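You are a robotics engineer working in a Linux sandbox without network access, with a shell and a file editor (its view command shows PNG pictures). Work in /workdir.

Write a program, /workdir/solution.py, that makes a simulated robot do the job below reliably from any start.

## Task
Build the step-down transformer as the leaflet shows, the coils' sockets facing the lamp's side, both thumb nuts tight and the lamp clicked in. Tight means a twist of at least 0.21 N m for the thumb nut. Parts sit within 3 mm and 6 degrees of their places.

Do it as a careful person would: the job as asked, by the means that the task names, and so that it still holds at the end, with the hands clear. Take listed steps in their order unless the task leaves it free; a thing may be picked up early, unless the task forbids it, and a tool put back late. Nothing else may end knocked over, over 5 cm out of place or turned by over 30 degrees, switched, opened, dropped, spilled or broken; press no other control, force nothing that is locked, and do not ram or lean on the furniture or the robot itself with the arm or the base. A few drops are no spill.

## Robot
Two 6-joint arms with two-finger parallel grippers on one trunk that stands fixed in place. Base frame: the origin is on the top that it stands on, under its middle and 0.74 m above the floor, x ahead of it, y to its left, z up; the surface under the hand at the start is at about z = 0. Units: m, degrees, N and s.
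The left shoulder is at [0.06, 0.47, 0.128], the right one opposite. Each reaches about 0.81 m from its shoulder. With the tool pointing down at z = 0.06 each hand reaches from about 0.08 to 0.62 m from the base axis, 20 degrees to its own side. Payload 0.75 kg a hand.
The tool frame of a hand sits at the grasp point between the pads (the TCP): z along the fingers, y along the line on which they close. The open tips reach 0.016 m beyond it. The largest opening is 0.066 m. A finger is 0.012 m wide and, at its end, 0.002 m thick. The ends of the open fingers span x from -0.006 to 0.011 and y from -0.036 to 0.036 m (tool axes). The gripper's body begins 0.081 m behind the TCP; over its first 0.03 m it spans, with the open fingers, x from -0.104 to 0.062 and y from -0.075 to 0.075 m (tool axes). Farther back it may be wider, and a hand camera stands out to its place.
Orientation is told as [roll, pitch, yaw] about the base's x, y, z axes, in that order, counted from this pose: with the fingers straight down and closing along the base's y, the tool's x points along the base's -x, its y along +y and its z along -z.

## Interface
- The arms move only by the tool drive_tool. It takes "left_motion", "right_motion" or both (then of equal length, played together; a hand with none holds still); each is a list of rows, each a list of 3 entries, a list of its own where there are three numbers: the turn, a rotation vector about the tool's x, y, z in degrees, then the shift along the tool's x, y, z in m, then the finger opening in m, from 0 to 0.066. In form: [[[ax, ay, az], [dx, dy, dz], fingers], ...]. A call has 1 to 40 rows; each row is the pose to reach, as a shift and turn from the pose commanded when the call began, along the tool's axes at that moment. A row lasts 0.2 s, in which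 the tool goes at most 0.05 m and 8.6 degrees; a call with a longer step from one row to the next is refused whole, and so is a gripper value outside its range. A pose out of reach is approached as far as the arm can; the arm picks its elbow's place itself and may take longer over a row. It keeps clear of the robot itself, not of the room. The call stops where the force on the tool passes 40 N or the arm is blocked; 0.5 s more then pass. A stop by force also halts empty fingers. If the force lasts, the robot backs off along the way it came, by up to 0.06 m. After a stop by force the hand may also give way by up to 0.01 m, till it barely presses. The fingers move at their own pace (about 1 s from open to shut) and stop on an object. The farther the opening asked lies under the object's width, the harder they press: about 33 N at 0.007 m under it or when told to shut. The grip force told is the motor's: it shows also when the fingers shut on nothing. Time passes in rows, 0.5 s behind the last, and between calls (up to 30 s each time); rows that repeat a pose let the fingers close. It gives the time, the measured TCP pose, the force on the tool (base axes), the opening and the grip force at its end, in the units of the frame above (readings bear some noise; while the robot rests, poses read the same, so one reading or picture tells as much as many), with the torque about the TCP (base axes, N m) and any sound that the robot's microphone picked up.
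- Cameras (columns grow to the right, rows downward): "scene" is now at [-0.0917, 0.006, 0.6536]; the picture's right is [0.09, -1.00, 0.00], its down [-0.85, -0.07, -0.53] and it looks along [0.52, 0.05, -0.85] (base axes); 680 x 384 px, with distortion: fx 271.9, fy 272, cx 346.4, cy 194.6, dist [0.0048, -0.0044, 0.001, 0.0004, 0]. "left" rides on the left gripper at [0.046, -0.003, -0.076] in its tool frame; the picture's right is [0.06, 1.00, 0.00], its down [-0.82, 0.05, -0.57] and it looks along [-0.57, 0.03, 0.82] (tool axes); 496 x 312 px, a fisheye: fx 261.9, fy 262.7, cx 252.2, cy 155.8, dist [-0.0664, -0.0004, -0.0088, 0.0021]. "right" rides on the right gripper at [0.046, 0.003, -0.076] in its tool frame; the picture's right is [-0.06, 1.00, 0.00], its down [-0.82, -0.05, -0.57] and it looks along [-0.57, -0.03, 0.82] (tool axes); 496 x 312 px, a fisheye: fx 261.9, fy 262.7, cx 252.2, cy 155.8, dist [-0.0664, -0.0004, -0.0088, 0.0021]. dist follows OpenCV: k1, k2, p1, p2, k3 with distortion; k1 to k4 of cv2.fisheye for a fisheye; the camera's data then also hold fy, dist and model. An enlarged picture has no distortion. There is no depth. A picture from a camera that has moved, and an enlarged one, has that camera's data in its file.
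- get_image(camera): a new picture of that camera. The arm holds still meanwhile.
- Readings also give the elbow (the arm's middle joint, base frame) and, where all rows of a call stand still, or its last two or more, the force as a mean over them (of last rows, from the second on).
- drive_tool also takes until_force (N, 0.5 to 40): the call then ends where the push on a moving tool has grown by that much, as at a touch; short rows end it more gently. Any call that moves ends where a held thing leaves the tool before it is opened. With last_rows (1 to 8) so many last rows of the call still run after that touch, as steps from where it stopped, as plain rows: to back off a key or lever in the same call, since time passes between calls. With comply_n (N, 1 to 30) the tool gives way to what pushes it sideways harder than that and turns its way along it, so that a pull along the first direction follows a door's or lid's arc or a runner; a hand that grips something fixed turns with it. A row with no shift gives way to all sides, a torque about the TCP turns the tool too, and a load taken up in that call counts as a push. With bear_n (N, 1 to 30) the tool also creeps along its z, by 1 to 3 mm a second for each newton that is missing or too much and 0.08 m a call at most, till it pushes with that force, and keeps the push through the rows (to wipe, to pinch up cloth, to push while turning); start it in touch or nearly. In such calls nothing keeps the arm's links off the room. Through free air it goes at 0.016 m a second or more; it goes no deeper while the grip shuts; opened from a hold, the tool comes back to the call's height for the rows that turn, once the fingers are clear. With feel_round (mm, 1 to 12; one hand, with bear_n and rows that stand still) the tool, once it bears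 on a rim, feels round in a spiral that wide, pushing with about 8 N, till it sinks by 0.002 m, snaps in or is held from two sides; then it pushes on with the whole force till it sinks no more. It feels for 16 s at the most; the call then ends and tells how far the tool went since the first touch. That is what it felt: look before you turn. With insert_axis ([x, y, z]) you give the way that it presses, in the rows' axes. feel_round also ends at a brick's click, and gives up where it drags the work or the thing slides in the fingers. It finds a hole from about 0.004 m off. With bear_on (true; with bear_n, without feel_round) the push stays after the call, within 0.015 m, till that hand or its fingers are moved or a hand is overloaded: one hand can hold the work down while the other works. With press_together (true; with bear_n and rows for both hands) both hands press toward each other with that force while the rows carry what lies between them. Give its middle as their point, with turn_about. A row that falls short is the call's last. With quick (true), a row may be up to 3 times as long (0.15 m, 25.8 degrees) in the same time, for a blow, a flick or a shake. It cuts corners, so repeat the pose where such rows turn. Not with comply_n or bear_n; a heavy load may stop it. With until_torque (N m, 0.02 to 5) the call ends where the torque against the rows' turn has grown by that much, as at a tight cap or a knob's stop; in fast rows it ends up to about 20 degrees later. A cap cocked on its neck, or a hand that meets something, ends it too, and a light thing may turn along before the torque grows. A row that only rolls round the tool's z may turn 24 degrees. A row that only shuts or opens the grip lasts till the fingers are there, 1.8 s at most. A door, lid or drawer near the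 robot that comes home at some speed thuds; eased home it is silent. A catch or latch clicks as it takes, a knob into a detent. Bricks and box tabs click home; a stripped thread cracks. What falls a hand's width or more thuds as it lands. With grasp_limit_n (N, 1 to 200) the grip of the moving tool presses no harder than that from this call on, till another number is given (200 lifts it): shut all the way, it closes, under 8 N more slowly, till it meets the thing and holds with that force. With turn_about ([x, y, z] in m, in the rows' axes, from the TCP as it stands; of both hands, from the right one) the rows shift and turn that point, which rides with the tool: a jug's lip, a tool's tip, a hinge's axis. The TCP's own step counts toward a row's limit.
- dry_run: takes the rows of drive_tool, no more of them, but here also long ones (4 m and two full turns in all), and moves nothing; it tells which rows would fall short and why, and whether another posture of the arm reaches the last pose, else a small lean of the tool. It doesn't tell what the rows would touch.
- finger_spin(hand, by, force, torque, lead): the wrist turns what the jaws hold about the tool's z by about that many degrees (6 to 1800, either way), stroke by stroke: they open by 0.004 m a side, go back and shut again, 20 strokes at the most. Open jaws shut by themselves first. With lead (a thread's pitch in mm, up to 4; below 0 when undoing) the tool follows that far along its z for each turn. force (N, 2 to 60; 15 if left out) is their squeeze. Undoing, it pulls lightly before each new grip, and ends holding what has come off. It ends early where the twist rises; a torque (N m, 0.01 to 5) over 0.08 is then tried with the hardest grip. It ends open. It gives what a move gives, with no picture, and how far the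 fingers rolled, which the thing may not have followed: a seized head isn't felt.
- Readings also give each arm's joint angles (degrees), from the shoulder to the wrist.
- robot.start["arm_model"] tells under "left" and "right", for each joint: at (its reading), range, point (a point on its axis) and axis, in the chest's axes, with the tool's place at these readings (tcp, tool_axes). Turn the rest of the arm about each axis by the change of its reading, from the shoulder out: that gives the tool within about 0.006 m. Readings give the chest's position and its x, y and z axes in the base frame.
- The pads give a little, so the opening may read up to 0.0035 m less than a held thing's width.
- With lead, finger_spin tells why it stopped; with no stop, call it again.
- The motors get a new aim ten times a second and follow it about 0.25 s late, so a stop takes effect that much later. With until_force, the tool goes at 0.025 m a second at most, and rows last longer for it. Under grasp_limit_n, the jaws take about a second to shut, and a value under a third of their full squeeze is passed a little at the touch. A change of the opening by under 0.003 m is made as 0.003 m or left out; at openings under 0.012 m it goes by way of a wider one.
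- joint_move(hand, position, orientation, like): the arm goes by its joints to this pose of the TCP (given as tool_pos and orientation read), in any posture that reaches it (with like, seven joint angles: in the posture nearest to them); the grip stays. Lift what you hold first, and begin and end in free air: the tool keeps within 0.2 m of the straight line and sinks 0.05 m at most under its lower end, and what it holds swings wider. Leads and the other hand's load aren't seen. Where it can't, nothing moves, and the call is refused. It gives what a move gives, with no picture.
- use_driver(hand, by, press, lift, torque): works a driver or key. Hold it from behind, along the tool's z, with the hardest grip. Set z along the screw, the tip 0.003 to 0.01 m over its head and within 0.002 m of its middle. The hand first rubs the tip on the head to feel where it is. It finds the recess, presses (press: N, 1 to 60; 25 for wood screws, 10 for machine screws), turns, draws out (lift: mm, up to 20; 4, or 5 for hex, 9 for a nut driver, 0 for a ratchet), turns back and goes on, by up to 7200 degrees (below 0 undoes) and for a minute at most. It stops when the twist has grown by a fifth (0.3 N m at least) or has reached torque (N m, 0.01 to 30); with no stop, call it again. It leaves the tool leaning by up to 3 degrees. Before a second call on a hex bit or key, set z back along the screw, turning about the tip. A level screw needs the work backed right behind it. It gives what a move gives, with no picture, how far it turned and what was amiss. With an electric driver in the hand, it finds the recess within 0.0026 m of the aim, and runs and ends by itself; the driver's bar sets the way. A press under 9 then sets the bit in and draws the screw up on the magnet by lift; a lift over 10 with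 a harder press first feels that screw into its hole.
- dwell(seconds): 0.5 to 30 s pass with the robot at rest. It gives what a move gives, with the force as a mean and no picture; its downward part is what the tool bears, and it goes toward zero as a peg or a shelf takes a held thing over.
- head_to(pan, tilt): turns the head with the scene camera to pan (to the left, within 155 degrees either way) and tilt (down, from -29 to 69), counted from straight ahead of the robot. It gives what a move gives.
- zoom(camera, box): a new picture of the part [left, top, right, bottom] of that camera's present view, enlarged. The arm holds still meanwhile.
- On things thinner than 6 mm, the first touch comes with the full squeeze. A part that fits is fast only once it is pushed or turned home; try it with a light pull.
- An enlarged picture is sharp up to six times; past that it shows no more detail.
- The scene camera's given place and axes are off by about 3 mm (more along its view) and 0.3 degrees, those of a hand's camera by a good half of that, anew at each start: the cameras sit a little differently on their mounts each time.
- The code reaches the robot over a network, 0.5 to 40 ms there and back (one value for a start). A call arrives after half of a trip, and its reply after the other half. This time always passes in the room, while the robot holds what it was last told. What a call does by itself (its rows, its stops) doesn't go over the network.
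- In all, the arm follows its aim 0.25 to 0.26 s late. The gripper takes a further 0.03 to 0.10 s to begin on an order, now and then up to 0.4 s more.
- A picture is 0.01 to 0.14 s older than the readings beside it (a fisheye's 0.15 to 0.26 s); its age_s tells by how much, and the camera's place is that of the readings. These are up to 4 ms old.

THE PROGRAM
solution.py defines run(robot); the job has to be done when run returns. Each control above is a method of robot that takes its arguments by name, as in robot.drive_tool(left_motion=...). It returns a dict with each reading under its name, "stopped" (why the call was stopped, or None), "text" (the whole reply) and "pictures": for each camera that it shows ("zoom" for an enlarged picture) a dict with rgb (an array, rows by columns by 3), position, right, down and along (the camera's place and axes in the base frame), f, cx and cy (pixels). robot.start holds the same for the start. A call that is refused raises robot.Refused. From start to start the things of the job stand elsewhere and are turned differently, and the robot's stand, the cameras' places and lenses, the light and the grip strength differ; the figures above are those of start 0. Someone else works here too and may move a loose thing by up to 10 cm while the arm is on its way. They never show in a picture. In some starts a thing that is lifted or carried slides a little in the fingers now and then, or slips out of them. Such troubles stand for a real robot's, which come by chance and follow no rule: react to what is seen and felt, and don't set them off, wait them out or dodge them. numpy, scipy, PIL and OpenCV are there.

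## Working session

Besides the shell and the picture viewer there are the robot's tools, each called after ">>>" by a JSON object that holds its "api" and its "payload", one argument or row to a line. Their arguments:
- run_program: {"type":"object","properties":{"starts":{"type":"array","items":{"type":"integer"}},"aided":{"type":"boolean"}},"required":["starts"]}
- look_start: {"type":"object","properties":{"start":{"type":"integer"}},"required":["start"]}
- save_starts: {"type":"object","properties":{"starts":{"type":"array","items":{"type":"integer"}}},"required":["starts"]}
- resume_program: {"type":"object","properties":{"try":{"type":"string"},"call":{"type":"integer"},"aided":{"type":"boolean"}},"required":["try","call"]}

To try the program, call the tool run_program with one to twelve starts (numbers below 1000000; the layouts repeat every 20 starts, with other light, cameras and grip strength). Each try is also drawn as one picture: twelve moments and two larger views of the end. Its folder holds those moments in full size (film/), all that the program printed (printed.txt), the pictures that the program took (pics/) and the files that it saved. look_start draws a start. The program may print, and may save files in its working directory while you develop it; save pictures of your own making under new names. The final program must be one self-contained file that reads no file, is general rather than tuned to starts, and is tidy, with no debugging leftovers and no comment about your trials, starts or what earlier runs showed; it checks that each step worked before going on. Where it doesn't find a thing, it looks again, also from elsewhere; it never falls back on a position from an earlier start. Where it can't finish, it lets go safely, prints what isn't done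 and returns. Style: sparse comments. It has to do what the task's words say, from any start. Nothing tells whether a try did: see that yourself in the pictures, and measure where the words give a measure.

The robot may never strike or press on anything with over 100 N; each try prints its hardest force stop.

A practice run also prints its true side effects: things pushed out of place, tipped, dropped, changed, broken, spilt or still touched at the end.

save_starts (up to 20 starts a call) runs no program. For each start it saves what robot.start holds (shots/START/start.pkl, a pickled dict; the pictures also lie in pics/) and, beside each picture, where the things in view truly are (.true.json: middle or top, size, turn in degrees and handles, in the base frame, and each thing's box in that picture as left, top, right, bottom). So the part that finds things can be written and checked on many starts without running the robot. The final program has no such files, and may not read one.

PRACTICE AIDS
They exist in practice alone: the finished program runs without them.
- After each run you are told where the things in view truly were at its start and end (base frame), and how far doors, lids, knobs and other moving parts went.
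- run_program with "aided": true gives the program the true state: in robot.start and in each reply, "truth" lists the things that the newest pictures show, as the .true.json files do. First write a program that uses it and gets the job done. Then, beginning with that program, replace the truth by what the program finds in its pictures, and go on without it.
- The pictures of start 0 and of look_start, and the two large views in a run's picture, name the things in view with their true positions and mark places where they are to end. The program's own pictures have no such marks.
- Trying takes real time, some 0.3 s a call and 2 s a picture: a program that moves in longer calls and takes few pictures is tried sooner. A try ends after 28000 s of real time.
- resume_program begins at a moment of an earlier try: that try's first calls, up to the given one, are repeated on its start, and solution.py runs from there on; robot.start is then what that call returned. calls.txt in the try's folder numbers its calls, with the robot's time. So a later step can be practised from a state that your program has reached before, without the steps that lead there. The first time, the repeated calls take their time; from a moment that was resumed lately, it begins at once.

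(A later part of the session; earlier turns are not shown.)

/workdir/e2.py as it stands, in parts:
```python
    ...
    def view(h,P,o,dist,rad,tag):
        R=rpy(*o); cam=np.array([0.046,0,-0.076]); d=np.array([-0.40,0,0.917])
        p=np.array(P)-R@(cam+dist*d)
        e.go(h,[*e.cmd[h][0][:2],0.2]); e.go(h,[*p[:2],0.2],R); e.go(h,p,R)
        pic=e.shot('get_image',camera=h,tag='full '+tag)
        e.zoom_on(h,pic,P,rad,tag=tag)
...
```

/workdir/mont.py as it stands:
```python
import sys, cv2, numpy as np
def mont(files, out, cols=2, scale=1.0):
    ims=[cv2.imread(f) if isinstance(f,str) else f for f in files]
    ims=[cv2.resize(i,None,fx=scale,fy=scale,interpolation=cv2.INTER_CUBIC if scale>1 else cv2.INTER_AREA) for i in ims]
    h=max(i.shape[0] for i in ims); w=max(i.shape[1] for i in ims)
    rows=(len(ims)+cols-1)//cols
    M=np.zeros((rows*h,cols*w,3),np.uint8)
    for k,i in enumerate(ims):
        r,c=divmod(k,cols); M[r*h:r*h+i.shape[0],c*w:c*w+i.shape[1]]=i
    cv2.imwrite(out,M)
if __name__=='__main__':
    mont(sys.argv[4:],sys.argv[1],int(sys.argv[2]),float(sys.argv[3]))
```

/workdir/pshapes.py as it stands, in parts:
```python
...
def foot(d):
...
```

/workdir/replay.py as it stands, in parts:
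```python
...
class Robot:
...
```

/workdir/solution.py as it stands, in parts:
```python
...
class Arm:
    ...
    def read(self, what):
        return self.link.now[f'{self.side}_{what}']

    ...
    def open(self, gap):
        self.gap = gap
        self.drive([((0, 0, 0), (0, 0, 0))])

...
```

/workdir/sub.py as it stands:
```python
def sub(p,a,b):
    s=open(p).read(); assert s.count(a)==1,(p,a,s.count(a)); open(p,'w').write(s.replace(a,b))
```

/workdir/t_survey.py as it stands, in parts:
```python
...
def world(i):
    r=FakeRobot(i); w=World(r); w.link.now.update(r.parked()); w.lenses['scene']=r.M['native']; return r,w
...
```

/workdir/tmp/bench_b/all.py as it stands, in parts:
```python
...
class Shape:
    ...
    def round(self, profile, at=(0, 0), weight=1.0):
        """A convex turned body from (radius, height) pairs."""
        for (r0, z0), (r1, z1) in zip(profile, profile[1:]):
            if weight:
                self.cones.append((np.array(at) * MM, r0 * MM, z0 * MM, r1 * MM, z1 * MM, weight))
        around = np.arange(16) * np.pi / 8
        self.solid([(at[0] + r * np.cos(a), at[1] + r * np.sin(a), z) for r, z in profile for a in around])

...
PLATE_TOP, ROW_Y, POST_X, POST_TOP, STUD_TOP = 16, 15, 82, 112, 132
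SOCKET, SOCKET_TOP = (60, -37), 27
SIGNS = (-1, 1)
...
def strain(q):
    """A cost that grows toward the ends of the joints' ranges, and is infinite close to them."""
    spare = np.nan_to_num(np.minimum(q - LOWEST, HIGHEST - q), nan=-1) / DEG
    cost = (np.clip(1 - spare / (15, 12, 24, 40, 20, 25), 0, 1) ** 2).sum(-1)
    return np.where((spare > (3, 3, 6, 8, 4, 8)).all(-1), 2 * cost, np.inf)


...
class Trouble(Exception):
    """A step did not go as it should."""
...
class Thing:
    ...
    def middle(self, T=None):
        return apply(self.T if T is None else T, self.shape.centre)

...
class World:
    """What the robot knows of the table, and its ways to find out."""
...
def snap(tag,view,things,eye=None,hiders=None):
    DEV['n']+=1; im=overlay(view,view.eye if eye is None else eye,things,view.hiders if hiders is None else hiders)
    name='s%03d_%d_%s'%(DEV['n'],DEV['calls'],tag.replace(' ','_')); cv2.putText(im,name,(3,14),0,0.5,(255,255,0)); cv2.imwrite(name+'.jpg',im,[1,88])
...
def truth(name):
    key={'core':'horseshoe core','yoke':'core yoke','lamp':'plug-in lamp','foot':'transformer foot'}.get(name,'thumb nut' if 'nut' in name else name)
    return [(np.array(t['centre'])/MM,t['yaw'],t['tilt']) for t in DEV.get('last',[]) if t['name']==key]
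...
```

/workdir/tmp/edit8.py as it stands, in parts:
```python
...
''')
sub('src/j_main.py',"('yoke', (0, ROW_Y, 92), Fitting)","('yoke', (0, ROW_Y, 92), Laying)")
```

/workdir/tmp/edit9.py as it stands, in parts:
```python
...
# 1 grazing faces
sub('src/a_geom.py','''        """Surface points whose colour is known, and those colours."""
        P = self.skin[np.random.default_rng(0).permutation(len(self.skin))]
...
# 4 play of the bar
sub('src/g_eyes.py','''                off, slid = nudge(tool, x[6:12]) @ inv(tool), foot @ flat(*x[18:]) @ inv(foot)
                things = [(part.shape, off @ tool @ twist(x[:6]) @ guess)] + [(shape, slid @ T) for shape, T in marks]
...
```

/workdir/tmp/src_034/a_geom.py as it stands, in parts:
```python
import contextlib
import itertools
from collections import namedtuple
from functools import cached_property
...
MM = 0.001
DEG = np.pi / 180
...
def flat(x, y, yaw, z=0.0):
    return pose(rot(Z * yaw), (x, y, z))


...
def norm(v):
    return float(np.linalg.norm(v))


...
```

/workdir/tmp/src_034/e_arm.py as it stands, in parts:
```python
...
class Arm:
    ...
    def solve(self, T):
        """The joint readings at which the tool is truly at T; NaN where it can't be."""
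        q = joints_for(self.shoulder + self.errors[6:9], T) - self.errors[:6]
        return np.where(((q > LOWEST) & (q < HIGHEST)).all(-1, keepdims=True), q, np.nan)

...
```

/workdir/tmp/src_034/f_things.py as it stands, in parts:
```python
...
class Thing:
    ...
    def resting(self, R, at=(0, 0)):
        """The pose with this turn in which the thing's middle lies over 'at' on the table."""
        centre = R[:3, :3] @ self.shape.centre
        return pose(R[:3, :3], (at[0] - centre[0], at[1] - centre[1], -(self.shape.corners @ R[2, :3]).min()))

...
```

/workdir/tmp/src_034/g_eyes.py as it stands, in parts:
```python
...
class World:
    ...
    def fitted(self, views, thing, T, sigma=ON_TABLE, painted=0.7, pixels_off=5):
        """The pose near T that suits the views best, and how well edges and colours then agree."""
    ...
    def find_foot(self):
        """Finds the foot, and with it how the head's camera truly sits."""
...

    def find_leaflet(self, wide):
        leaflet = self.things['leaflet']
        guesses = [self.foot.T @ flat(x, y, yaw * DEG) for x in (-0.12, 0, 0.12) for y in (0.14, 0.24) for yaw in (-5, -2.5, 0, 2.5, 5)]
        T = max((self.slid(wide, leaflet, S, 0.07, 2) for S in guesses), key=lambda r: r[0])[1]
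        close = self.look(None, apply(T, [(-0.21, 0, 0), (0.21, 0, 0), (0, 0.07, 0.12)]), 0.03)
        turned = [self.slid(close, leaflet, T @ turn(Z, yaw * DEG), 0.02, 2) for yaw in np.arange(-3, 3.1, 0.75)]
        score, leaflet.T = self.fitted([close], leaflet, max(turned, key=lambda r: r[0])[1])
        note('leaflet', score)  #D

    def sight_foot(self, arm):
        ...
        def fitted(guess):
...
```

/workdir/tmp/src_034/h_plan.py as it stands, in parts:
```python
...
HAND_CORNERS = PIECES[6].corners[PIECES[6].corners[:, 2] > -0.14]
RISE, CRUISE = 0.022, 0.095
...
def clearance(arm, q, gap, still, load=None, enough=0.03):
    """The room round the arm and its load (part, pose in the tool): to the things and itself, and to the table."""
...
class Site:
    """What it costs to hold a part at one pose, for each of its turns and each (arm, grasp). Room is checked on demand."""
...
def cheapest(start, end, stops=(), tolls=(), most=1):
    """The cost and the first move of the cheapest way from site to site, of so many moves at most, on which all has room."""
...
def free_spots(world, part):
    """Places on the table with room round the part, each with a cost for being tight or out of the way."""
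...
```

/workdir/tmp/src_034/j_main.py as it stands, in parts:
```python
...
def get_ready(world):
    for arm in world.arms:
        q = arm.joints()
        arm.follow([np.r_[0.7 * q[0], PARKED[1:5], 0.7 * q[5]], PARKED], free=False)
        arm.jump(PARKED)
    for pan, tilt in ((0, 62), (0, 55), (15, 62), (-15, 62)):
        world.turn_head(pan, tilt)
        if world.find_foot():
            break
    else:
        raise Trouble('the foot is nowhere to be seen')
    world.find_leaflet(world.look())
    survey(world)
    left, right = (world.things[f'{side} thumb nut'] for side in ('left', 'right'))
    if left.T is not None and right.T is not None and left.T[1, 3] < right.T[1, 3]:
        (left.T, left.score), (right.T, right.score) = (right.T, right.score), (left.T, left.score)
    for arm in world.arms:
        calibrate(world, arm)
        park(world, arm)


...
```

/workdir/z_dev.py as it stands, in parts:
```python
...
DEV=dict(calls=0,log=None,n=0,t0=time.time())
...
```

```bash
cd /workdir && cat src/c_fit.py
```

```text
# ---------------------------------------------------------------- fitting shapes to pictures

# Colours as boxes in (lightness, red over blue, green over both), each as a logarithm over the table's colour.
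PAINTS = {'red': ((-2.2, 0.2), (0.4, 3), (-3, -0.2)), 'blue': ((-2.2, 0.2), (-3, -0.98), (-1, 0.15)),
          'green': ((-2.2, 0.2), (-3, -0.1), (0.28, 3)), 'yellow': ((-1.3, 0.6), (0.45, 3), (0.1, 3)),
          'copper': ((-1.8, 0.1), (0.35, 3), (-0.3, 0.15)), 'teal': ((-1.7, -0.2), (-1.08, -0.5), (-0.15, 0.15)),
          'black': ((-4, -0.8), (-0.52, 0.1), (-0.17, 0.1)), 'steel': ((-1.2, -0.25), (-0.52, -0.04), (-0.13, 0.08)),
          'alloy': ((-0.75, 0.3), (-0.48, -0.1), (-0.13, 0.08)), 'pale': ((-0.4, 1), (-0.52, -0.13), (-0.15, 0.1)),
          'table': ((-0.6, 0.5), (-0.11, 0.15), (-0.08, 0.08))}


class View:
    """A picture without distortion, with the pose that its camera is told to have (T) and truly has (eye)."""

    def __init__(self, pic, longest_f=np.inf):
        scale = min(1.0, longest_f / pic['f'])
        self.rgb = cv2.resize(np.asarray(pic['rgb']), None, fx=scale, fy=scale, interpolation=cv2.INTER_AREA)
        self.h, self.w = self.rgb.shape[:2]
        self.f, self.c = scale * pic['f'], scale * (np.array([pic['cx'], pic['cy']]) + 0.5) - 0.5
        u, _, vt = np.linalg.svd(np.column_stack([pic['right'], pic['down'], pic['along']]))
        self.T = self.eye = pose(u @ vt, pic['position'])
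        self.maps, self.hiders, self.table = {}, [], None

    def shed(self):
        """Frees the memory of all that was worked out from the picture."""
        self.maps = {}
        for name in ('img', 'tones'):
            vars(self).pop(name, None)
        return self

    def project(self, P):
        return self.c + self.f * P[..., :2] / np.maximum(P[..., 2:], 1e-3)

    def pixel(self, P):
        return self.project(apply(inv(self.eye), P))

    def ground(self, uv, z=0.0):
        """Where the rays through these pixels meet the level z; NaN where they don't."""
        uv = np.asarray(uv, float)
        rays = np.concatenate([(uv - self.c) / self.f, np.ones(uv.shape[:-1] + (1,))], -1) @ self.eye[:3, :3].T
        return self.eye[:3, 3] + rays * (z - self.eye[2, 3]) / np.where(rays[..., 2:] < -0.1, rays[..., 2:], np.nan)

    def cover(self, things):
        """The pixels that these (shape, pose) fill."""
        mask, near = np.zeros((self.h, self.w), np.uint8), 0.015
        for shape, T in things:
            to_cam = inv(self.eye) @ T
            for points in shape.hulls:
                C = apply(to_cam, points)
                a, b = C[C[:, 2] > near], C[C[:, 2] <= near]
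                if len(a):
                    cut = a[:, None] + (b - a[:, None]) * ((a[:, 2:] - near) / (a[:, 2:] - b[:, 2]))[..., None]
                    uv = np.clip(self.project(np.vstack([a, cut.reshape(-1, 3)])), -30000, 30000)
                    cv2.fillConvexPoly(mask, cv2.convexHull(np.round(uv).astype(np.int32)), 1)
        return mask

    @cached_property
    def img(self):
        return cv2.GaussianBlur(np.sqrt(self.rgb.astype(np.float32) / 255 + 0.02), (0, 0), 0.7)

    @cached_property
    def tones(self):
        r, g, b = np.log(cv2.GaussianBlur(self.rgb.astype(np.float32), (0, 0), 1.0) + 12).transpose(2, 0, 1)
        return np.dstack([(r + g + b) / 3, r - b, g - (r + b) / 2])

    def ink(self, paint):
        """How well each pixel goes with the paint."""
        if paint not in self.maps:
            low, high = np.array(PAINTS[paint], np.float32).T
            tones = self.tones - self.table
            inside = np.minimum(tones - low, high - tones) / np.array([0.2, 0.08, 0.06], np.float32)
            self.maps[paint] = np.clip(inside.min(2) + 0.5, 0, 1)
        return self.maps[paint]

    def inside(self, uv, margin=3):
        return (uv > margin).all(-1) & (uv < (self.w - 1 - margin, self.h - 1 - margin)).all(-1)

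    def sample(self, uv, img=None):
        uv = np.asarray(uv, np.float32)
        grid = uv.reshape(len(uv), -1, 2)
        out = cv2.remap(self.img if img is None else img, grid[..., 0], grid[..., 1], cv2.INTER_LINEAR,
                        borderMode=cv2.BORDER_REPLICATE)
        return out.reshape(uv.shape[:-1] + (-1,))

    def edges_across(self, uv, normal, reach, keep=4):
        """The strongest colour steps on a line across each point: their offsets and their strengths."""
        grain = max(1.0, reach / 7)
        img = cv2.GaussianBlur(self.img, (0, 0), np.sqrt(grain ** 2 - 1)) if grain > 1 else self.img
        s = np.arange(-reach - grain, reach + 1.01 * grain, grain / 2)
        along = grain * normal[:, ::-1] * (1, -1)
        line = uv[:, None] + s[None, :, None] * normal[:, None]
        colours = sum(self.sample(line + k * along[:, None], img) for k in (-1.5, -0.5, 0.5, 1.5)) / 4
        g = np.linalg.norm(colours[:, 2:] - colours[:, :-2], axis=2)
        a, b, c = g[:, :-2], g[:, 1:-1], g[:, 2:]
        peak = np.where((b > a) & (b >= c), b, 0)
        best = np.argsort(-peak, axis=1)[:, :keep]
        a, b, c, peak = (np.take_along_axis(m, best, 1) for m in (a, b, c, peak))
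        offset = s[2:-2][best] + grain / 4 * np.clip((a - c) / np.minimum(a - 2 * b + c, -1e-9), -1, 1)
        return offset, peak ** 2 / (peak ** 2 + 0.02 ** 2) * (peak > 0.008)

    def edge_maps(self, blur):
        """How much of an edge there is at each pixel, from 0 to 255, for twelve directions."""
        if blur not in self.maps:
            img = cv2.GaussianBlur(self.img, (0, 0), 0.8)
            gx, gy = (cv2.Sobel(img, cv2.CV_32F, i, 1 - i) / 8 for i in (1, 0))
            xx, xy, yy = (gx * gx).sum(2), (gx * gy).sum(2), (gy * gy).sum(2)
            energy = xx + yy
            sharp = np.sqrt(energy)
            ridge = np.clip((sharp - cv2.GaussianBlur(sharp, (0, 0), 3.0)), 0, None)
            strength = ridge / (ridge + 0.008)
            maps = []
            for a in np.arange(12) * np.pi / 12:
                share = (xx * np.cos(a) ** 2 + xy * np.sin(2 * a) + yy * np.sin(a) ** 2) / (energy + 1e-9)
                m = (strength * share ** 6).astype(np.float32)
                size = 2 * int(blur / 2) + 1
                m = cv2.GaussianBlur(cv2.dilate(m, np.ones((size, size))), (0, 0), blur / 2)
                maps.append(cv2.convertScaleAbs(m, alpha=255))
            self.maps[blur] = maps
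        return self.maps[blur]


def unhidden(P, eye, shape, T, hiders):
    """The indices of those of the shape's points that the eye, given in the shape's frame, can see."""
    ok = np.flatnonzero(~shape.hides(P, eye))
    for other, T_other in hiders:
        if other is not shape and len(ok):
            there = inv(T_other) @ T
            ok = ok[~other.hides(apply(there, P[ok]), apply(there, eye))]
    return ok


def seen_edges(view, eye_pose, shape, T, hiders=(), spacing=5):
    """Edge points of the shape that show in the view: their places, pixels, normals and weights."""
    to_cam = inv(eye_pose) @ T
    eye = inv(to_cam)[:3, 3]
    P, D, W, _ = shape.outline(eye, spacing * max(norm(eye - shape.centre), 0.05) / view.f)
    C = apply(to_cam, P)
    uv = view.project(C)
    along = view.project(C + 1e-4 * D @ to_cam[:3, :3].T) - uv
    length = np.linalg.norm(along, axis=1) * C[:, 2] / view.f / 1e-4
    ok = np.flatnonzero((C[:, 2] > 0.02) & view.inside(uv) & (W > 0) & (length > 0.15))
    ok = ok[unhidden(P[ok], eye, shape, T, hiders)]
    return P[ok], uv[ok], unit(along[ok])[:, ::-1] * (1, -1), W[ok] * np.minimum(length[ok], 1)


def seen_spots(view, eye_pose, shape, T, hiders=()):
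    """The pixels of the shape's painted spots that show in the view, and their paints. Faces seen at a slant mirror the table."""
    to_cam = inv(eye_pose) @ T
    (P, normals, paints), eye = shape.spots, inv(to_cam)[:3, 3]
    C = apply(to_cam, P)
    ok = np.flatnonzero((C[:, 2] > 0.02) & view.inside(view.project(C)) & ((unit(eye - P) * normals).sum(1) > 0.35))
    ok = ok[unhidden(P[ok], eye, shape, T, hiders)]
    return view.project(C[ok]), paints[ok]


def paint_match(view, shape, T, hiders=()):
    uv, paints = seen_spots(view, view.eye, shape, T, hiders)
    return float(np.mean([view.ink(p)[v, u] for (u, v), p in zip(np.round(uv).astype(int), paints)] or [0]))


def white_marks(view, shape, T):
    """How much white there is where a coil at T has its number and its label."""
    number = [(x, y, 50.1) for x in range(-8, 9, 2) for y in (-21, -19, -17, -15)]
    label = [(x, -25.3, z) for x in range(-12, 13, 3) for z in (29, 33, 37, 41)]
    eye, total = apply(inv(T), view.eye[:3, 3]), 0.0
    for P, normal, darkest, most in ((np.array(number) * MM, Z, -0.55, 0.4), (np.array(label) * MM, -Y, -0.75, 0.2)):
        uv = view.pixel(apply(T, P[unhidden(P, eye, shape, T, view.hiders)]))
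        if unit(eye - P.mean(0)) @ normal > 0.25 and view.inside(uv).any():
            least = np.log(view.sample(uv[view.inside(uv)], view.rgb).min(-1) + 12.0) - view.table[0]
            total += np.clip(least - darkest, -0.1, most).sum()
    return total


def laminations(view, shape, T):
    """How plainly the edges of sheets 2 mm thick show where a yoke at T has them."""
    eye, across, total = apply(inv(T), view.eye[:3, 3]), np.arange(-30, 31) * 0.25 * MM, 0.0
    patches = [((x, 0, 9.9 + i * 10), i * Z, X) for x in (-30, -10, 10, 30) for i in SIGNS] + [((i * 45, 0, 10), i * X, Z) for i in SIGNS]
    for centre, normal, along in patches:
        P = np.array(centre) * MM + np.arange(-4, 5)[:, None, None] * MM * along + across[:, None] * Y
        uv = view.pixel(apply(T, P))
        if unit(eye - P[4, 30]) @ normal > 0.5 and view.inside(uv).all() and len(unhidden(P[4], eye, shape, T, view.hiders)) > 55:
            tones = np.log(view.sample(uv, view.rgb).mean((0, 2)) + 12)
            ripple = abs((tones - tones.mean()) * np.hanning(61) @ np.exp(1j * np.pi * across / MM)) / 15
            total += np.clip(ripple / 0.008 - 1, -1, 1.5)
    return total


def slide(view, eye, things, hiders, reach, blur=4, painted=0.5):
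    """Shifts the things' edges and paints over the picture; gives the best score, their middle pixel and its shift."""
    step = max(1, blur // 2)
    r = int(np.ceil(reach / step)) * step

    def window(key, uv):
        if (key, r) not in view.maps:
            view.maps[key, r] = np.pad(view.ink(key) if key in PAINTS else view.edge_maps(key[0])[key[1]], r)
        u, v = uv
        return view.maps[key, r][v:v + 2 * r + 1:step, u:u + 2 * r + 1:step]

    hiders = list(things) + list(hiders)
    found = [seen_edges(view, eye, shape, T, hiders, spacing=8) for shape, T in things]
    uv, normal, weight = (np.concatenate([f[i] for f in found]) for i in (1, 2, 3))
    if len(uv) < 5:
        return 0.0, view.c, np.zeros(2)
    bins = np.round(np.arctan2(normal[:, 1], normal[:, 0]) / (np.pi / 12)).astype(int) % 12
    weight = (weight / (weight.sum() + 3) / 255).astype(np.float32)
    score = sum(w * window((blur, b), p) for b, p, w in zip(bins, np.round(uv).astype(int), weight))
    for shape, T in things if painted else ():
        spots, paints = seen_spots(view, eye, shape, T, hiders)
        inks = sum(window(paint, p) for p, paint in zip(np.round(spots).astype(int), paints))
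        score = score + painted * inks / (len(spots) + 3) / len(things)
    row, column = np.unravel_index(score.argmax(), score.shape)
    return float(score[row, column]), uv.mean(0), np.array([column, row]) * step - r


class Fit:
    """Finds the numbers x for which the shapes match the pictures.

    scene(x) lists (view, camera pose, [(shape, pose) to fit], [(shape, pose) that only hide])."""

    def __init__(self, scene, sigma, pixels_off, x=None):
        prior = np.diag(np.asarray(sigma) ** -2.0)
        self.x = np.zeros(len(prior)) if x is None else np.array(x, float)
        for reach in (r for r in (16, 11, 7, 5, 3, 2.5) if r <= pixels_off):
            self.refine(scene, prior, reach)

    def refine(self, scene, prior, reach):
        x, eps = self.x, 1e-6
        varied = [scene(x + eps * e) for e in np.eye(len(x))]
        J, offsets, strengths, weights, groups = [], [], [], [], []
        for i, (view, eye, things, hiders) in enumerate(scene(x)):
            for k, (shape, T) in enumerate(things):
                P, uv, normal, w = seen_edges(view, eye, shape, T, list(things) + list(hiders))
                if len(P) == 0:
                    continue
                moved = [view.project(apply(inv(v[i][1]) @ v[i][2][k][1], P)) for v in varied]
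                J.append(np.column_stack([((m - uv) * normal).sum(1) / eps for m in moved]))
                offset, strength = view.edges_across(uv, normal, reach)
                offsets.append(offset), strengths.append(strength), weights.append(w)
                groups += [(i, shape.name)] * len(P)
        self.match, self.points, self.cov = {}, {}, np.linalg.inv(prior)
        if not J:
            return
        J, offsets, strengths, weights = (np.concatenate(m) for m in (J, offsets, strengths, weights))
        dx, rows = np.zeros(len(x)), np.arange(len(J))
        for width in np.geomspace(reach / 2, 0.8 * max(1.0, reach / 7), 7):
            miss = offsets - (J @ dx)[:, None]
            trust = strengths / (1 + (miss / width) ** 2) ** 2
            pick = trust.argmax(1)
            w = weights * trust[rows, pick] / (2.5 * width) ** 2
            H = J.T @ (J * w[:, None]) + prior
            dx = np.linalg.solve(H, J.T @ (w * offsets[rows, pick]) - prior @ x)
        self.x, self.cov = x + dx, np.linalg.inv(H)
        hit = (strengths * (np.abs(offsets - (J @ dx)[:, None]) < 1.2)).max(1)
        for group in set(groups):
            mine = np.array([g == group for g in groups])
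            self.points[group] = weights[mine].sum()
            self.match[group] = (weights * hit)[mine].sum() / weights[mine].sum()

    def quality(self, name=None, view=None):
        """The share of a shape's edge points that lie on an edge, and how many there are."""
        keys = [g for g in self.match if name in (None, g[1]) and view in (None, g[0])]
        n = sum(self.points[g] for g in keys)
        return (sum(self.match[g] * self.points[g] for g in keys) / n if n else 0.0), n
```

```bash
cd /workdir && cat > tmp/unused.py <<'E'
import ast,collections,re
src=open('solution.py').read(); t=ast.parse(src)
loads=collections.Counter(); attrs=collections.Counter()
for n in ast.walk(t):
    if isinstance(n,ast.Name) and isinstance(n.ctx,ast.Load): loads[n.id]+=1
    if isinstance(n,ast.Attribute) and isinstance(n.ctx,ast.Load): attrs[n.attr]+=1
for n in t.body:
    names=[]
    if isinstance(n,(ast.FunctionDef,ast.ClassDef)): names=[n.name]
    elif isinstance(n,ast.Assign): names=[m.id for x in n.targets for m in ast.walk(x) if isinstance(m,ast.Name)]
    elif isinstance(n,(ast.Import,ast.ImportFrom)): names=[a.asname or a.name for a in n.names]
    for k in names:
        if not loads[k]: print('unused global',k)
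for n in ast.walk(t):
    if isinstance(n,ast.ClassDef):
        for m in n.body:
            if isinstance(m,ast.FunctionDef) and not attrs[m.name] and not m.name.startswith('__'): print('unused method',n.name,m.name)
    if isinstance(n,ast.Attribute) and isinstance(n.ctx,ast.Store) and not attrs[n.attr]: print('unused attr',n.attr,n.lineno)
    if isinstance(n,ast.FunctionDef):
        st={m.id for m in ast.walk(n) if isinstance(m,ast.Name) and isinstance(m.ctx,ast.Store)}|{a.arg for a in n.args.args}
        ld={m.id for m in ast.walk(n) if isinstance(m,ast.Name) and isinstance(m.ctx,ast.Load)}
        u=st-ld-{'_','self'}
        if u: print('unused local',n.name,u)
import builtins
defined={m.id for m in ast.walk(t) if isinstance(m,ast.Name) and isinstance(m.ctx,ast.Store)}|{m.name for m in ast.walk(t) if isinstance(m,(ast.FunctionDef,ast.ClassDef))}|{a.arg for m in ast.walk(t) if isinstance(m,ast.arguments) for a in m.args+m.kwonlyargs+[x for x in (m.vararg,m.kwarg) if x]}|{a.asname or a.name for m in ast.walk(t) if isinstance(m,(ast.Import,ast.ImportFrom)) for a in m.names}|{m.name for m in ast.walk(t) if isinstance(m,ast.ExceptHandler)}
print('undefined',[k for k in loads if k not in defined and not hasattr(builtins,k)])
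print('longest lines',sorted(((len(l),i+1) for i,l in enumerate(src.splitlines())),reverse=True)[:8])
E
python3 tmp/unused.py; grep -h " leaflet " runs/02[89]*/log.txt runs/03[3-5]*/log.txt | grep -E "^[0-9]+ leaflet" | awk '{print $3}' | sort -n | tr '\n' ' '; echo; grep -hE "^[0-9]+ foot " runs/02[89]*/log.txt runs/03[3-5]*/log.txt | awk '{print $3,$4}' | sort -n | tr '\n' ';'; echo; grep -n "#" solution.py
```

```text
unused local find_leaflet {'score'}
undefined []
longest lines [(149, 1127), (144, 997), (143, 1467), (140, 1754), (138, 860), (138, 600), (136, 1602), (136, 1250)]
0.48 0.58 0.66 0.67 0.68 0.69 0.69 0.69 0.70 0.70 0.71 0.71 0.71 0.71 0.71 0.72 0.72 0.73 0.73 0.74 0.74 0.74 0.74 0.74 0.74 0.75 0.75 0.75 0.75 0.75 0.75 0.76 0.76 0.76 0.77 0.77 0.77 0.77 0.77 0.77 0.77 0.77 0.77 0.77 0.78 0.78 0.78 0.79 0.79 0.80 0.80 0.83 
0.62 (0.88;0.64 (0.85;0.69 (0.82;0.69 (0.86;0.69 (0.87;0.69 (0.89;0.70 (0.89;0.71 (0.88;0.73 (0.85;0.73 (0.87;0.74 (0.86;0.76 (0.89;0.79 (0.85;0.80 (0.86;0.81 (0.80;0.81 (0.87;0.81 (0.89;0.82 (0.84;0.82 (0.86;0.84 (0.83;0.84 (0.84;0.84 (0.85;0.84 (0.87;0.84 (0.87;0.85 (0.83;0.85 (0.84;0.85 (0.84;0.85 (0.85;0.85 (0.85;0.85 (0.85;0.85 (0.85;0.85 (0.85;0.85 (0.87;0.85 (0.87;0.86 (0.84;0.86 (0.84;0.86 (0.85;0.86 (0.86;0.86 (0.86;0.87 (0.87;0.87 (0.87;0.87 (0.87;0.87 (0.87;0.87 (0.88;0.88 (0.85;0.88 (0.87;0.88 (0.88;0.89 (0.87;0.89 (0.89;0.89 (0.89;0.89 (0.89;0.90 (0.89;
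17:# ---------------------------------------------------------------- poses
86:# ---------------------------------------------------------------- shapes
236:# The foot's x runs to the right and its y away from the lamp's side; so do the parts' once they are built in.
424:# ---------------------------------------------------------------- fitting shapes to pictures
426:# Colours as boxes in (lightness, red over blue, green over both), each as a logarithm over the table's colour.
689:# ---------------------------------------------------------------- the arm's geometry
730:# ---------------------------------------------------------------- driving an arm
734:# How far off the joints' zeros, the shoulder's place and the camera's seat may be.
736:GIVE = np.array([0.25, 0.23, 0.22, 0.6, 0.55, 1.0]) * DEG  # for each N m
936:# ---------------------------------------------------------------- the things of the job
1024:# ---------------------------------------------------------------- looking
1026:FINEST = 0.33 * MM  # for a pixel
1027:PLAIN = 0.62  # a match that leaves no doubt
1395:# ---------------------------------------------------------------- planning
1610:# ---------------------------------------------------------------- getting about
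1688:# ---------------------------------------------------------------- handling
1777:# ---------------------------------------------------------------- building in
2021:# ---------------------------------------------------------------- the job
```

```bash
cd /workdir && grep -E "^[0-9]+ leaflet 0\.[45]" runs/02[89]*/log.txt runs/03[3-5]*/log.txt; cat replay.py; cat z_dev.py | head -90
```

```text
runs/028_start28/log.txt:12 leaflet 0.48
runs/034_start63/log.txt:12 leaflet 0.58
"""python3 replay.py runs/NNN_startS main.py : runs the current source on the recorded replies (in tmp/replay)"""
import sys,os,pickle,glob,cv2,numpy as np,shutil
def load(folder):
    out=[]
    with open(folder+'/rec.pkl','rb') as f:
        while True:
            try: c,a,r=pickle.load(f)
            except EOFError: return out
            r['pictures']={k:dict(v,rgb=cv2.imdecode(v['rgb'],-1)) for k,v in r['pictures'].items()}
            out.append((c,a,r))
class End(BaseException): pass
class Robot:
    class Refused(Exception): pass
    def __init__(s,rec): s.rec=rec; s.start=rec[0][2]; s.i=1
    def __getattr__(s,name):
        def call(**a):
            pic=('zoom','get_image')
            if s.i>=len(s.rec): raise End
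            if name in pic:
                while s.i<len(s.rec) and s.rec[s.i][0] not in pic: s.i+=1
                if s.i>=len(s.rec): raise End
            elif s.rec[s.i][0] in pic: return dict(s.rec[s.i-1][2],pictures={})
            s.i+=1
            return s.rec[s.i-1][2]
        return call
if __name__=='__main__':
    rec=load(sys.argv[1])
    src=''.join(open(f).read() for f in sorted(glob.glob('src/[a-y]_*.py'))+['z_dev.py']+sys.argv[2:])
    shutil.rmtree('tmp/replay',ignore_errors=True); os.makedirs('tmp/replay'); os.chdir('tmp/replay'); open('all.py','w').write(src)
    G={}; exec(compile(src,'all.py','exec'),G); G['DEV']['replay']=True
    try: G['run'](Robot(rec))
    except End: print('end of record')
import pickle, time, traceback
U=np.array([MM]*3+[DEG]*3); U12=np.r_[U,U]
np.set_printoptions(precision=1,suppress=True,linewidth=200)
DEV=dict(calls=0,log=None,n=0,t0=time.time())
def note(*a):
    if DEV['log'] is None: DEV['log']=open('log.txt','w')
    print(DEV['calls'],*[fmt(x) for x in a],file=DEV['log'],flush=True)
def fmt(x):
    if isinstance(x,float): return '%.2f'%x
    if isinstance(x,np.ndarray) and x.ndim==1: return '['+' '.join(('%.1f'%v).replace('-0.0','0.0').replace('.0','') for v in x)+']'
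    if isinstance(x,(list,tuple)): return '('+' '.join(str(fmt(v)) for v in x)+')'
    return x
def overlay(view,eye,things,hiders=(),scale=1,gamma=0.7):
    im=(255*(view.rgb[:,:,::-1]/255.)**gamma).astype('u1'); im=cv2.resize(im,None,fx=scale,fy=scale,interpolation=cv2.INTER_CUBIC)
    for s,T in things:
        P,uv,n,w=seen_edges(view,eye,s,T,list(things)+list(hiders))
        if not len(P): continue
        off,st=view.edges_across(uv,n,2.5); hit=(st*(abs(off)<1.2)).max(1)
        for p,h in zip(uv,hit):
            q=((p+0.5)*scale-0.5)*8
            cv2.circle(im,(int(q[0]),int(q[1])),7,(0,255,0) if h>0.4 else (255,0,255),-1,cv2.LINE_AA,3)
    return im
def snap(tag,view,things,eye=None,hiders=None):
    DEV['n']+=1; im=overlay(view,view.eye if eye is None else eye,things,view.hiders if hiders is None else hiders)
    name='s%03d_%d_%s'%(DEV['n'],DEV['calls'],tag.replace(' ','_')); cv2.putText(im,name,(3,14),0,0.5,(255,255,0)); cv2.imwrite(name+'.jpg',im,[1,88])
def describe(m):
    g=m.grasp; out=f'{m.arm.side} g{m.part.grasps.index(g)} at{g.T[:3,3]/MM} y{g.T[:3,1]} z{g.T[:3,2]}'
    for T,gap in((m.start,m.start_gap),(m.end,m.end_gap)):
        out+=f' | gap{gap/MM:.0f} p{T[:3,3]/MM} q{np.round(m.arm.solve(T@g.T)/DEG).astype(int)}'
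    return out
def record(control,a,r):
    if DEV.get('replay'): return
    DEV['recorded']=DEV.get('recorded',0)+1
    r=dict(r); r['pictures']={k:dict(v,rgb=cv2.imencode('.png',np.asarray(v['rgb']))[1]) for k,v in (r.get('pictures') or {}).items()}
    with open('rec.pkl','ab') as f: pickle.dump((control,a,r),f)
def _raised(self,*a): note('raise',*a); Exception.__init__(self,*a)
Trouble.__init__=_raised
_init=Link.__init__
def _started(self,robot):
    _init(self,robot); record('start',{},robot.start)
Link.__init__=_started
_call=Link.__call__
def _counted(self,control,**a):
    try: r=_call(self,control,**a)
    except Trouble: note('REFUSED',control,a); raise
    DEV['calls']+=1; record(control,a,r)
    if r.get('stopped'): note('STOPPED',control,r['stopped'])
    extra=[l for l in r.get('text','').split('\n') if l and not l.startswith(('t:','left','right','chest','head','stops so far','stopped in')) and 'times; it has' not in l]
    if extra: note('TEXT',control,' / '.join(extra)[:700])
    if 'truth' in r: DEV.setdefault('truth',{}).update({t['name']+(str(i) if 'nut' in t['name'] else ''):t for i,t in enumerate(r['truth'])}); DEV['last']=r['truth']
    return r
Link.__call__=_counted
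def truth(name):
    key={'core':'horseshoe core','yoke':'core yoke','lamp':'plug-in lamp','foot':'transformer foot'}.get(name,'thumb nut' if 'nut' in name else name)
    return [(np.array(t['centre'])/MM,t['yaw'],t['tilt']) for t in DEV.get('last',[]) if t['name']==key]
def lite(w):
    th={n:{k:v for k,v in vars(t).items() if k in('T','built','fallen','last','score','done')} for n,t in w.things.items()}
    ar=[dict({k:v for k,v in vars(a).items() if k not in('link','part','grasp')},part=a.part and a.part.name,grasp=a.grasp and [(n,p.grasps.index(a.grasp)) for n,p in w.things.items() if 'grasps' in vars(p) and a.grasp in p.grasps][0]) for a in w.arms]
    return th,ar
def cased(kind):
    f=getattr(World,kind)
    def g(w,*a,**k):
        if not DEV.get('bench'):
            th,ar=lite(w); args=[('arm',x.side) if isinstance(x,Arm) else ('thing',x.name) if isinstance(x,Thing) else ('v',x) for x in a]
            with open('cases.pkl','ab') as o: pickle.dump(dict(kind=kind,args=args,k=k,th=th,ar=ar,w={n:getattr(w,n) for n in('scene_error','tables')},i=getattr(w.link.robot,'i',None) if DEV.get('replay') else DEV.get('recorded',0),calls=DEV['calls']),o)
        return f(w,*a,**k)
    setattr(World,kind,g)
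for _k in('sight_part','sight_held','sight_seated','confirm','check_foot'): cased(_k)
def checkpoint(w,tag='',move=None):
    if DEV.get('replay'): return
    note('CHECKPOINT',tag,'t=%.0f real=%.0f'%(w.link.now['t'],time.time()-DEV['t0']))
    th,ar=lite(w)
    pickle.dump(dict(th=th,ar=ar,w={k:getattr(w,k) for k in('scene_error','tables','lenses')},start=DEV.setdefault('start',w.link.robot.start),now=w.link.now,move=move and (move.arm.side,move.part.name,tuple(move[3:])),calls=DEV['calls']),open('state_%d.pkl'%DEV['calls'],'wb'))
def resumed(robot,path):
    s=pickle.load(open(path,'rb'))
    class Shim: start=s['start']
    w=World(Shim()); DEV['start']=s['start']; w.link.robot=robot; w.link.now.update(s['now']); w.link.now.update(robot.start); vars(w).update(s['w']); DEV['calls']=s['calls']
    for n,d in s['th'].items(): vars(w.things[n]).update(d)
    for a,d in zip(w.arms,s['ar']): vars(a).update(d); a.part=w.things.get(d['part']); g=d.get('grasp'); a.grasp=None if g is None else a.part.grasps[g] if isinstance(g,int) else w.things[g[0]].grasps[g[1]]
    if s.get('move'):
        side,name,rest=s['move']; arm=w.arms[side=='right']; DEV['move']=Move(w.things[name],arm,arm.grasp,*rest)
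    return w
```

```bash
cd /workdir && cat > tmp/leaf_main.py <<'E'
_fl=World.find_leaflet
def fl(w,*a):
    looks=[]; _look=World.look
    def look(s,*a,**k): v=_look(s,*a,**k); looks.append(v); return v
    World.look=look
    r=_fl(w,*a); L=w.things['leaflet']
    snap('leaflet',looks[-1],[(L.shape,L.T)]); print(r,np.round(L.middle(),3),np.round(np.degrees(np.arctan2(L.T[1,0],L.T[0,0])),1),truth('leaflet'),flush=True)
    import os; os._exit(0)
World.find_leaflet=fl
E
./py replay.py runs/028_start28 tmp/leaf_main.py; cp tmp/replay/s001*leaflet.jpg tmp/l1.jpg; grep leaflet tmp/replay/log.txt; ./py replay.py runs/034_start63 tmp/leaf_main.py; cp tmp/replay/s001*leaflet.jpg tmp/l2.jpg; grep leaflet tmp/replay/log.txt; ./py mont.py tmp/a.png 2 1 tmp/l1.jpg tmp/l2.jpg
```

```text
None [0.6 0.1 0.1] -89.0 []
12 leaflet 0.48
None [0.6 0.1 0.1] -88.9 []
12 leaflet 0.58
```

View /workdir/tmp/a.png

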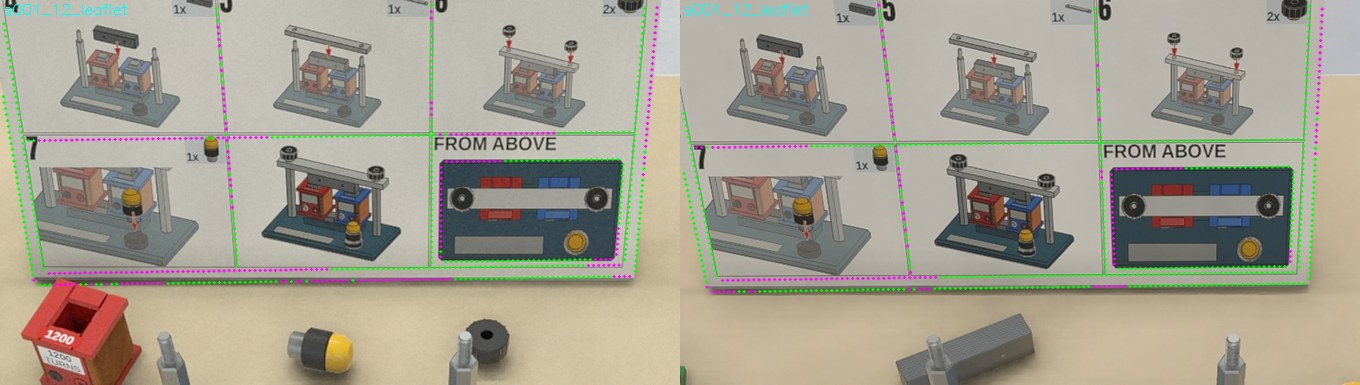

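```bash
cd /workdir && cat > tmp/edit10.py <<'E'
from sub import sub
sub('src/g_eyes.py','''    def find_leaflet(self, wide):
        leaflet = self.things['leaflet']
''','''    def find_leaflet(self):
        leaflet, wide = self.things['leaflet'], self.look()
''')
sub('src/g_eyes.py','''        score, leaflet.T = self.fitted([close], leaflet, max(turned, key=lambda r: r[0])[1])
        note('leaflet', score)  #D
''','''        start = max(turned, key=lambda r: r[0])[1]
        score, T = max((self.fitted([close], leaflet, start, pixels_off=off) for off in (5, 11)), key=lambda r: r[0])
        note('leaflet', score)  #D
        leaflet.T = T if score > 0.35 else None
        return leaflet.T is not None
''')
sub('src/j_main.py','''        if world.find_foot():
            break
    else:
        raise Trouble('the foot is nowhere to be seen')
    world.find_leaflet(world.look())
''','''        world.foot.T = None
        if world.find_foot() and world.find_leaflet():
            break
    else:
        raise Trouble('the foot and the leaflet can not be made out')
''')
E
./py tmp/edit10.py && grep -n "find_leaflet" *.py | grep -v solution; 
cat > tmp/leaf_all.py <<'E'
import sys,os,glob,pickle,cv2,shutil
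import numpy as np
from replay import Robot,End
def load(folder,n=40):
    out=[]
    with open(folder+'/rec.pkl','rb') as f:
        for _ in range(n):
            c,a,r=pickle.load(f)
            r['pictures']={k:dict(v,rgb=cv2.imdecode(v['rgb'],-1)) for k,v in r['pictures'].items()}
            out.append((c,a,r))
    return out
folders=[os.path.abspath(f) for f in sys.argv[2:]]
src=''.join(open(f).read() for f in sorted(glob.glob('src/[a-y]_*.py'))+['z_dev.py'])
os.makedirs('tmp/leaf'+sys.argv[1],exist_ok=True); os.chdir('tmp/leaf'+sys.argv[1])
exec(src); DEV.update(replay=True,bench=True)
def note(*a):
    if a[0]=='leaflet': print('%.2f'%a[1],end=' ',flush=True)
def survey(*a): raise End
for f in folders:
    try: get_ready(World(Robot(load(f))))
    except End: pass
    except Exception as e: print(f,repr(e))
print()
E
(./py tmp/leaf_all.py a runs/028_start28 runs/034* runs/035* & ./py tmp/leaf_all.py b runs/029* runs/033* > tmp/b2.txt; wait; cat tmp/b2.txt)
```

```text
e7.py:6:    w.turn_head(0,62); w.find_foot(); wide=w.look(); w.find_leaflet(wide)
t_survey.py:11:    t0=time.time(); r,w=world(i); ok=w.find_foot(); wide=w.look(); w.find_leaflet(wide); out=[]
0.66 0.70 0.76 0.72 0.63 0.70 0.72 0.73 0.72 0.78 0.79 0.77 0.75 0.75 0.77 0.70 0.72 0.77 0.80 0.75 0.76 
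0.72 0.78 0.67 0.71 0.77 0.77 0.78 0.70 0.80 0.79 0.77 0.68 0.80 0.75 0.71 0.83 0.72 0.75 0.76 0.71 
```

```bash
cd /workdir && sed -i 's/wide=w.look(); w.find_leaflet(wide)/w.find_leaflet(); wide=w.look()/' t_survey.py && awk 'length($0)>130 && $0 !~ /#D$/ {print FILENAME":"FNR": "$0}' src/*.py
```

```text
src/c_fit.py:179:     patches = [((x, 0, 9.9 + i * 10), i * Z, X) for x in (-30, -10, 10, 30) for i in SIGNS] + [((i * 45, 0, 10), i * X, Z) for i in SIGNS]
src/e_arm.py:133:         Q = np.vstack([np.linspace(a, b, int(np.abs(b - a).max() / DEG) + 1, endpoint=False) for a, b in zip(path, path[1:])] + path[-1:])
src/e_arm.py:136:         rows = np.maximum(np.linalg.norm(moves[:, :3], axis=1) / step, np.linalg.norm(moves[:, 3:], axis=1) / min(step * 5, 6 * DEG))
src/f_things.py:64:         found = [Grasp(self.shape, np.array(point) * MM, i * axis, rot(axis * a * DEG) @ -(X if axis is Z else Z), depth * MM, width * MM, cost)
src/g_eyes.py:106:         for ink, share, toll in ((view.ink(thing.paint), {'yellow': 0.25, 'teal': 0.9}.get(thing.paint, 1.1), 0), (1 - view.ink('table'), 1.1, 1.5)):
src/g_eyes.py:231:         guesses = [self.foot.T @ flat(x, y, yaw * DEG) for x in (-0.12, 0, 0.12) for y in (0.14, 0.24) for yaw in (-5, -2.5, 0, 2.5, 5)]
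src/h_plan.py:75:         ups = [[lifted(arm, q, low + rng.uniform(0, 0.08), rng.normal(0, 0.02, 2)) for _ in range(16)] for q, low in zip((start, goal), least)]
src/h_plan.py:106:         ok = (tilt < 80 * DEG) & (np.abs(lean) < 0.5) & ((at[..., 2, :3] @ HAND_CORNERS.T).min(-1) + at[..., 2, 3] > 0.006) & allowed
src/h_plan.py:212:         cost, move = min((cheapest(start, Site(part, part.resting(T, part.middle()), RISE, still)) for T in tipped), key=lambda p: p[0])
src/i_work.py:152:     goals = [(cost, part.resting(turn(Z, yaw * DEG) @ level, at)) for at, cost in free_spots(world, part)[:70] for yaw in range(0, 360, 30)]
src/i_work.py:393:         tools = [T for T in tools if strain(arm.solve(T)) < 1 and clearance(arm, arm.solve(T), 0.009, still, None, 0.006)[0] > 0.004]
src/j_main.py:5: STEPS = [('core', (0, ROW_Y, PLATE_TOP), Fitting), ('red coil', (-35, ROW_Y, 36), Fitting), ('blue coil', (35, ROW_Y, 36), Fitting),
```

```bash
cd /workdir && cat > tmp/edit11.py <<'E'
from sub import sub
sub('src/c_fit.py','''for i in SIGNS] + [((i * 45, 0, 10), i * X, Z) for i in SIGNS]
''','''for i in SIGNS]
    patches += [((i * 45, 0, 10), i * X, Z) for i in SIGNS]
''')
sub('src/e_arm.py','''        Q = np.vstack([np.linspace(a, b, int(np.abs(b - a).max() / DEG) + 1, endpoint=False) for a, b in zip(path, path[1:])] + path[-1:])
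''','''        legs = [np.linspace(a, b, int(np.abs(b - a).max() / DEG) + 1, endpoint=False) for a, b in zip(path, path[1:])]
        Q = np.vstack(legs + path[-1:])
''')
sub('src/e_arm.py','''        rows = np.maximum(np.linalg.norm(moves[:, :3], axis=1) / step, np.linalg.norm(moves[:, 3:], axis=1) / min(step * 5, 6 * DEG))
''','''        rows = np.maximum(np.linalg.norm(moves[:, :3], axis=1) / step,
                          np.linalg.norm(moves[:, 3:], axis=1) / min(step * 5, 6 * DEG))
''')
sub('src/f_things.py','''-(X if axis is Z else Z), depth * MM, width * MM, cost)
''','''-(X if axis is Z else Z),
                       depth * MM, width * MM, cost)
''')
sub('src/g_eyes.py','''        for ink, share, toll in ((view.ink(thing.paint), {'yellow': 0.25, 'teal': 0.9}.get(thing.paint, 1.1), 0), (1 - view.ink('table'), 1.1, 1.5)):
''','''        painted = {'yellow': 0.25, 'teal': 0.9}.get(thing.paint, 1.1)
        for ink, share, toll in ((view.ink(thing.paint), painted, 0), (1 - view.ink('table'), 1.1, 1.5)):
''')
sub('src/g_eyes.py','''        guesses = [self.foot.T @ flat(x, y, yaw * DEG) for x in (-0.12, 0, 0.12) for y in (0.14, 0.24) for yaw in (-5, -2.5, 0, 2.5, 5)]
''','''        guesses = [self.foot.T @ flat(x, y, yaw * DEG)
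                   for x in (-0.12, 0, 0.12) for y in (0.14, 0.24) for yaw in (-5, -2.5, 0, 2.5, 5)]
''')
sub('src/h_plan.py','''for _ in range(16)] for q, low in zip((start, goal), least)]
''','''for _ in range(16)]
               for q, low in zip((start, goal), least)]
''')
sub('src/h_plan.py','''        ok = (tilt < 80 * DEG) & (np.abs(lean) < 0.5) & ((at[..., 2, :3] @ HAND_CORNERS.T).min(-1) + at[..., 2, 3] > 0.006) & allowed
''','''        lowest = (at[..., 2, :3] @ HAND_CORNERS.T).min(-1) + at[..., 2, 3]
        ok = (tilt < 80 * DEG) & (np.abs(lean) < 0.5) & (lowest > 0.006) & allowed
''')
sub('src/h_plan.py','''        cost, move = min((cheapest(start, Site(part, part.resting(T, part.middle()), RISE, still)) for T in tipped), key=lambda p: p[0])
''','''        ends = [Site(part, part.resting(T, part.middle()), RISE, still) for T in tipped]
        cost, move = min((cheapest(start, site) for site in ends), key=lambda p: p[0])
''')
sub('src/i_work.py',''' @ level, at)) for at, cost in free_spots(world, part)[:70] for yaw in range(0, 360, 30)]
''',''' @ level, at))
             for at, cost in free_spots(world, part)[:70] for yaw in range(0, 360, 30)]
''')
sub('src/i_work.py','''        tools = [T for T in tools if strain(arm.solve(T)) < 1 and clearance(arm, arm.solve(T), 0.009, still, None, 0.006)[0] > 0.004]
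''','''        tools = [T for T, q in zip(tools, arm.solve(np.array(tools)))
                 if strain(q) < 1 and clearance(arm, q, 0.009, still, None, 0.006)[0] > 0.004]
''')
sub('src/j_main.py','''STEPS = [('core', (0, ROW_Y, PLATE_TOP), Fitting), ('red coil', (-35, ROW_Y, 36), Fitting), ('blue coil', (35, ROW_Y, 36), Fitting),
         ('yoke', (0, ROW_Y, 92), Laying), ('clamp bar', (0, ROW_Y, POST_TOP), Fitting),
         ('left thumb nut', (-POST_X, ROW_Y, 122), Screwing), ('right thumb nut', (POST_X, ROW_Y, 122), Screwing),
         ('lamp', SOCKET + (PLATE_TOP + 0.4,), Plugging)]
''','''# The leaflet's steps: the part, its seat on the foot in mm, and how it goes there.
STEPS = [('core', (0, ROW_Y, PLATE_TOP), Fitting),
         ('red coil', (-35, ROW_Y, 36), Fitting),
         ('blue coil', (35, ROW_Y, 36), Fitting),
         ('yoke', (0, ROW_Y, 92), Laying),
         ('clamp bar', (0, ROW_Y, POST_TOP), Fitting),
         ('left thumb nut', (-POST_X, ROW_Y, 122), Screwing),
         ('right thumb nut', (POST_X, ROW_Y, 122), Screwing),
         ('lamp', SOCKET + (PLATE_TOP + 0.4,), Plugging)]
''')
sub('src/a_geom.py','''import contextlib
import itertools
''','''"""Builds the step-down transformer: finds the parts by their edges and colours, and fits them to the foot one by one."""
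import contextlib
import itertools
''')
E
./py tmp/edit11.py && python3 build.py final && python3 tmp/unused.py && cat t_fall.py | head -40 && cat memrun.py && timeout 500 ./py memrun.py runs/034_start63
```

```text
undefined []
longest lines [(130, 606), (130, 571), (129, 1483), (129, 1386), (129, 1010), (127, 1799), (126, 1022), (126, 375)]
from t_plan import *
v='-v' in sys.argv
if not v: dev.note=lambda *a:None
names=[a for a in sys.argv[1:] if not a.isdigit() and a!='-v']
for i in [int(a) for a in sys.argv[1:] if a.isdigit()]:
    r,w=setup(i); rng=np.random.default_rng(i)
    for n,H in HOME.items():
        p=w.things[n]; allowed=[g.T[2,2]<-0.999 for g in p.grasps] if 'nut' in n else True; home=p.middle()[:2]
        if n not in('blue coil','right thumb nut') and (not names or any(x in n for x in names)):
          for R in p.stances:
            while True:
                at=home+rng.normal(0,0.06,2); T=p.resting(turn(Z,rng.uniform(0,7))@R,at)
                if room([(p.shape,T)],w.placed([p]))>0.002 and w.on_table(np.r_[at,0],0.03): break
            p.T=T; t0=time.time(); free=room([(p.shape,T)],w.placed([p]),0.06)
            print(i,n,np.round(R[2,:3]).astype(int),np.round(at/MM),'room %.0f'%(free/MM),chain_of(w,p,H,allowed),'%.0fs'%(time.time()-t0),flush=True)
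        p.T=w.foot.T@H
"""./py memrun.py runs/NNN_startS : replays lazily and prints the resident memory as it goes"""
import sys,os,pickle,glob,cv2,resource,time,numpy as np,shutil
import replay
class Lazy:
    def __init__(s,folder):
        s.f=open(folder+'/rec.pkl','rb'); s.at=[]; s.kinds=[]
        while True:
            p=s.f.tell()
            try: c,_,_=pickle.load(s.f)
            except EOFError: break
            s.at.append(p); s.kinds.append(c)
    def __len__(s): return len(s.at)
    def __getitem__(s,i):
        s.f.seek(s.at[i]); c,a,r=pickle.load(s.f); r['pictures']={k:dict(v,rgb=cv2.imdecode(v['rgb'],-1)) for k,v in r['pictures'].items()}; return c,a,r
rec=Lazy(sys.argv[1]); d=sys.argv[2] if len(sys.argv)>2 else 'src'
src=''.join(l for f in sorted(glob.glob(d+'/[a-y]_*.py')) for l in open(f) if not l.rstrip().endswith('#D'))
G={}; print('libs',rss()); exec(compile(src,'all.py','exec'),G); print('module',rss())
sv=G['survey']
def survey(w,p=None):
    sv(w,p); print(p and p.name,'rss',rss(),'peak',resource.getrusage(0).ru_maxrss//1024,'cpu %.0f'%time.process_time(),flush=True)
G['survey']=survey
try: G['run'](replay.Robot(rec))
except replay.End: print('end of record')
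print('peak',resource.getrusage(0).ru_maxrss//1024,'cpu %.0f'%time.process_time())
libs 44
module 92
None rss 134 peak 169 cpu 5
core rss 141 peak 169 cpu 9
red coil rss 142 peak 169 cpu 17
red coil rss 139 peak 178 cpu 19
blue coil rss 143 peak 178 cpu 21
blue coil rss 142 peak 181 cpu 23
yoke rss 135 peak 181 cpu 26
yoke rss 141 peak 181 cpu 29
clamp bar rss 146 peak 181 cpu 32
left thumb nut rss 152 peak 181 cpu 34
left thumb nut rss 146 peak 181 cpu 36
right thumb nut rss 146 peak 181 cpu 40
lamp rss 136 peak 181 cpu 48
The transformer is built.
peak 181 cpu 54
```

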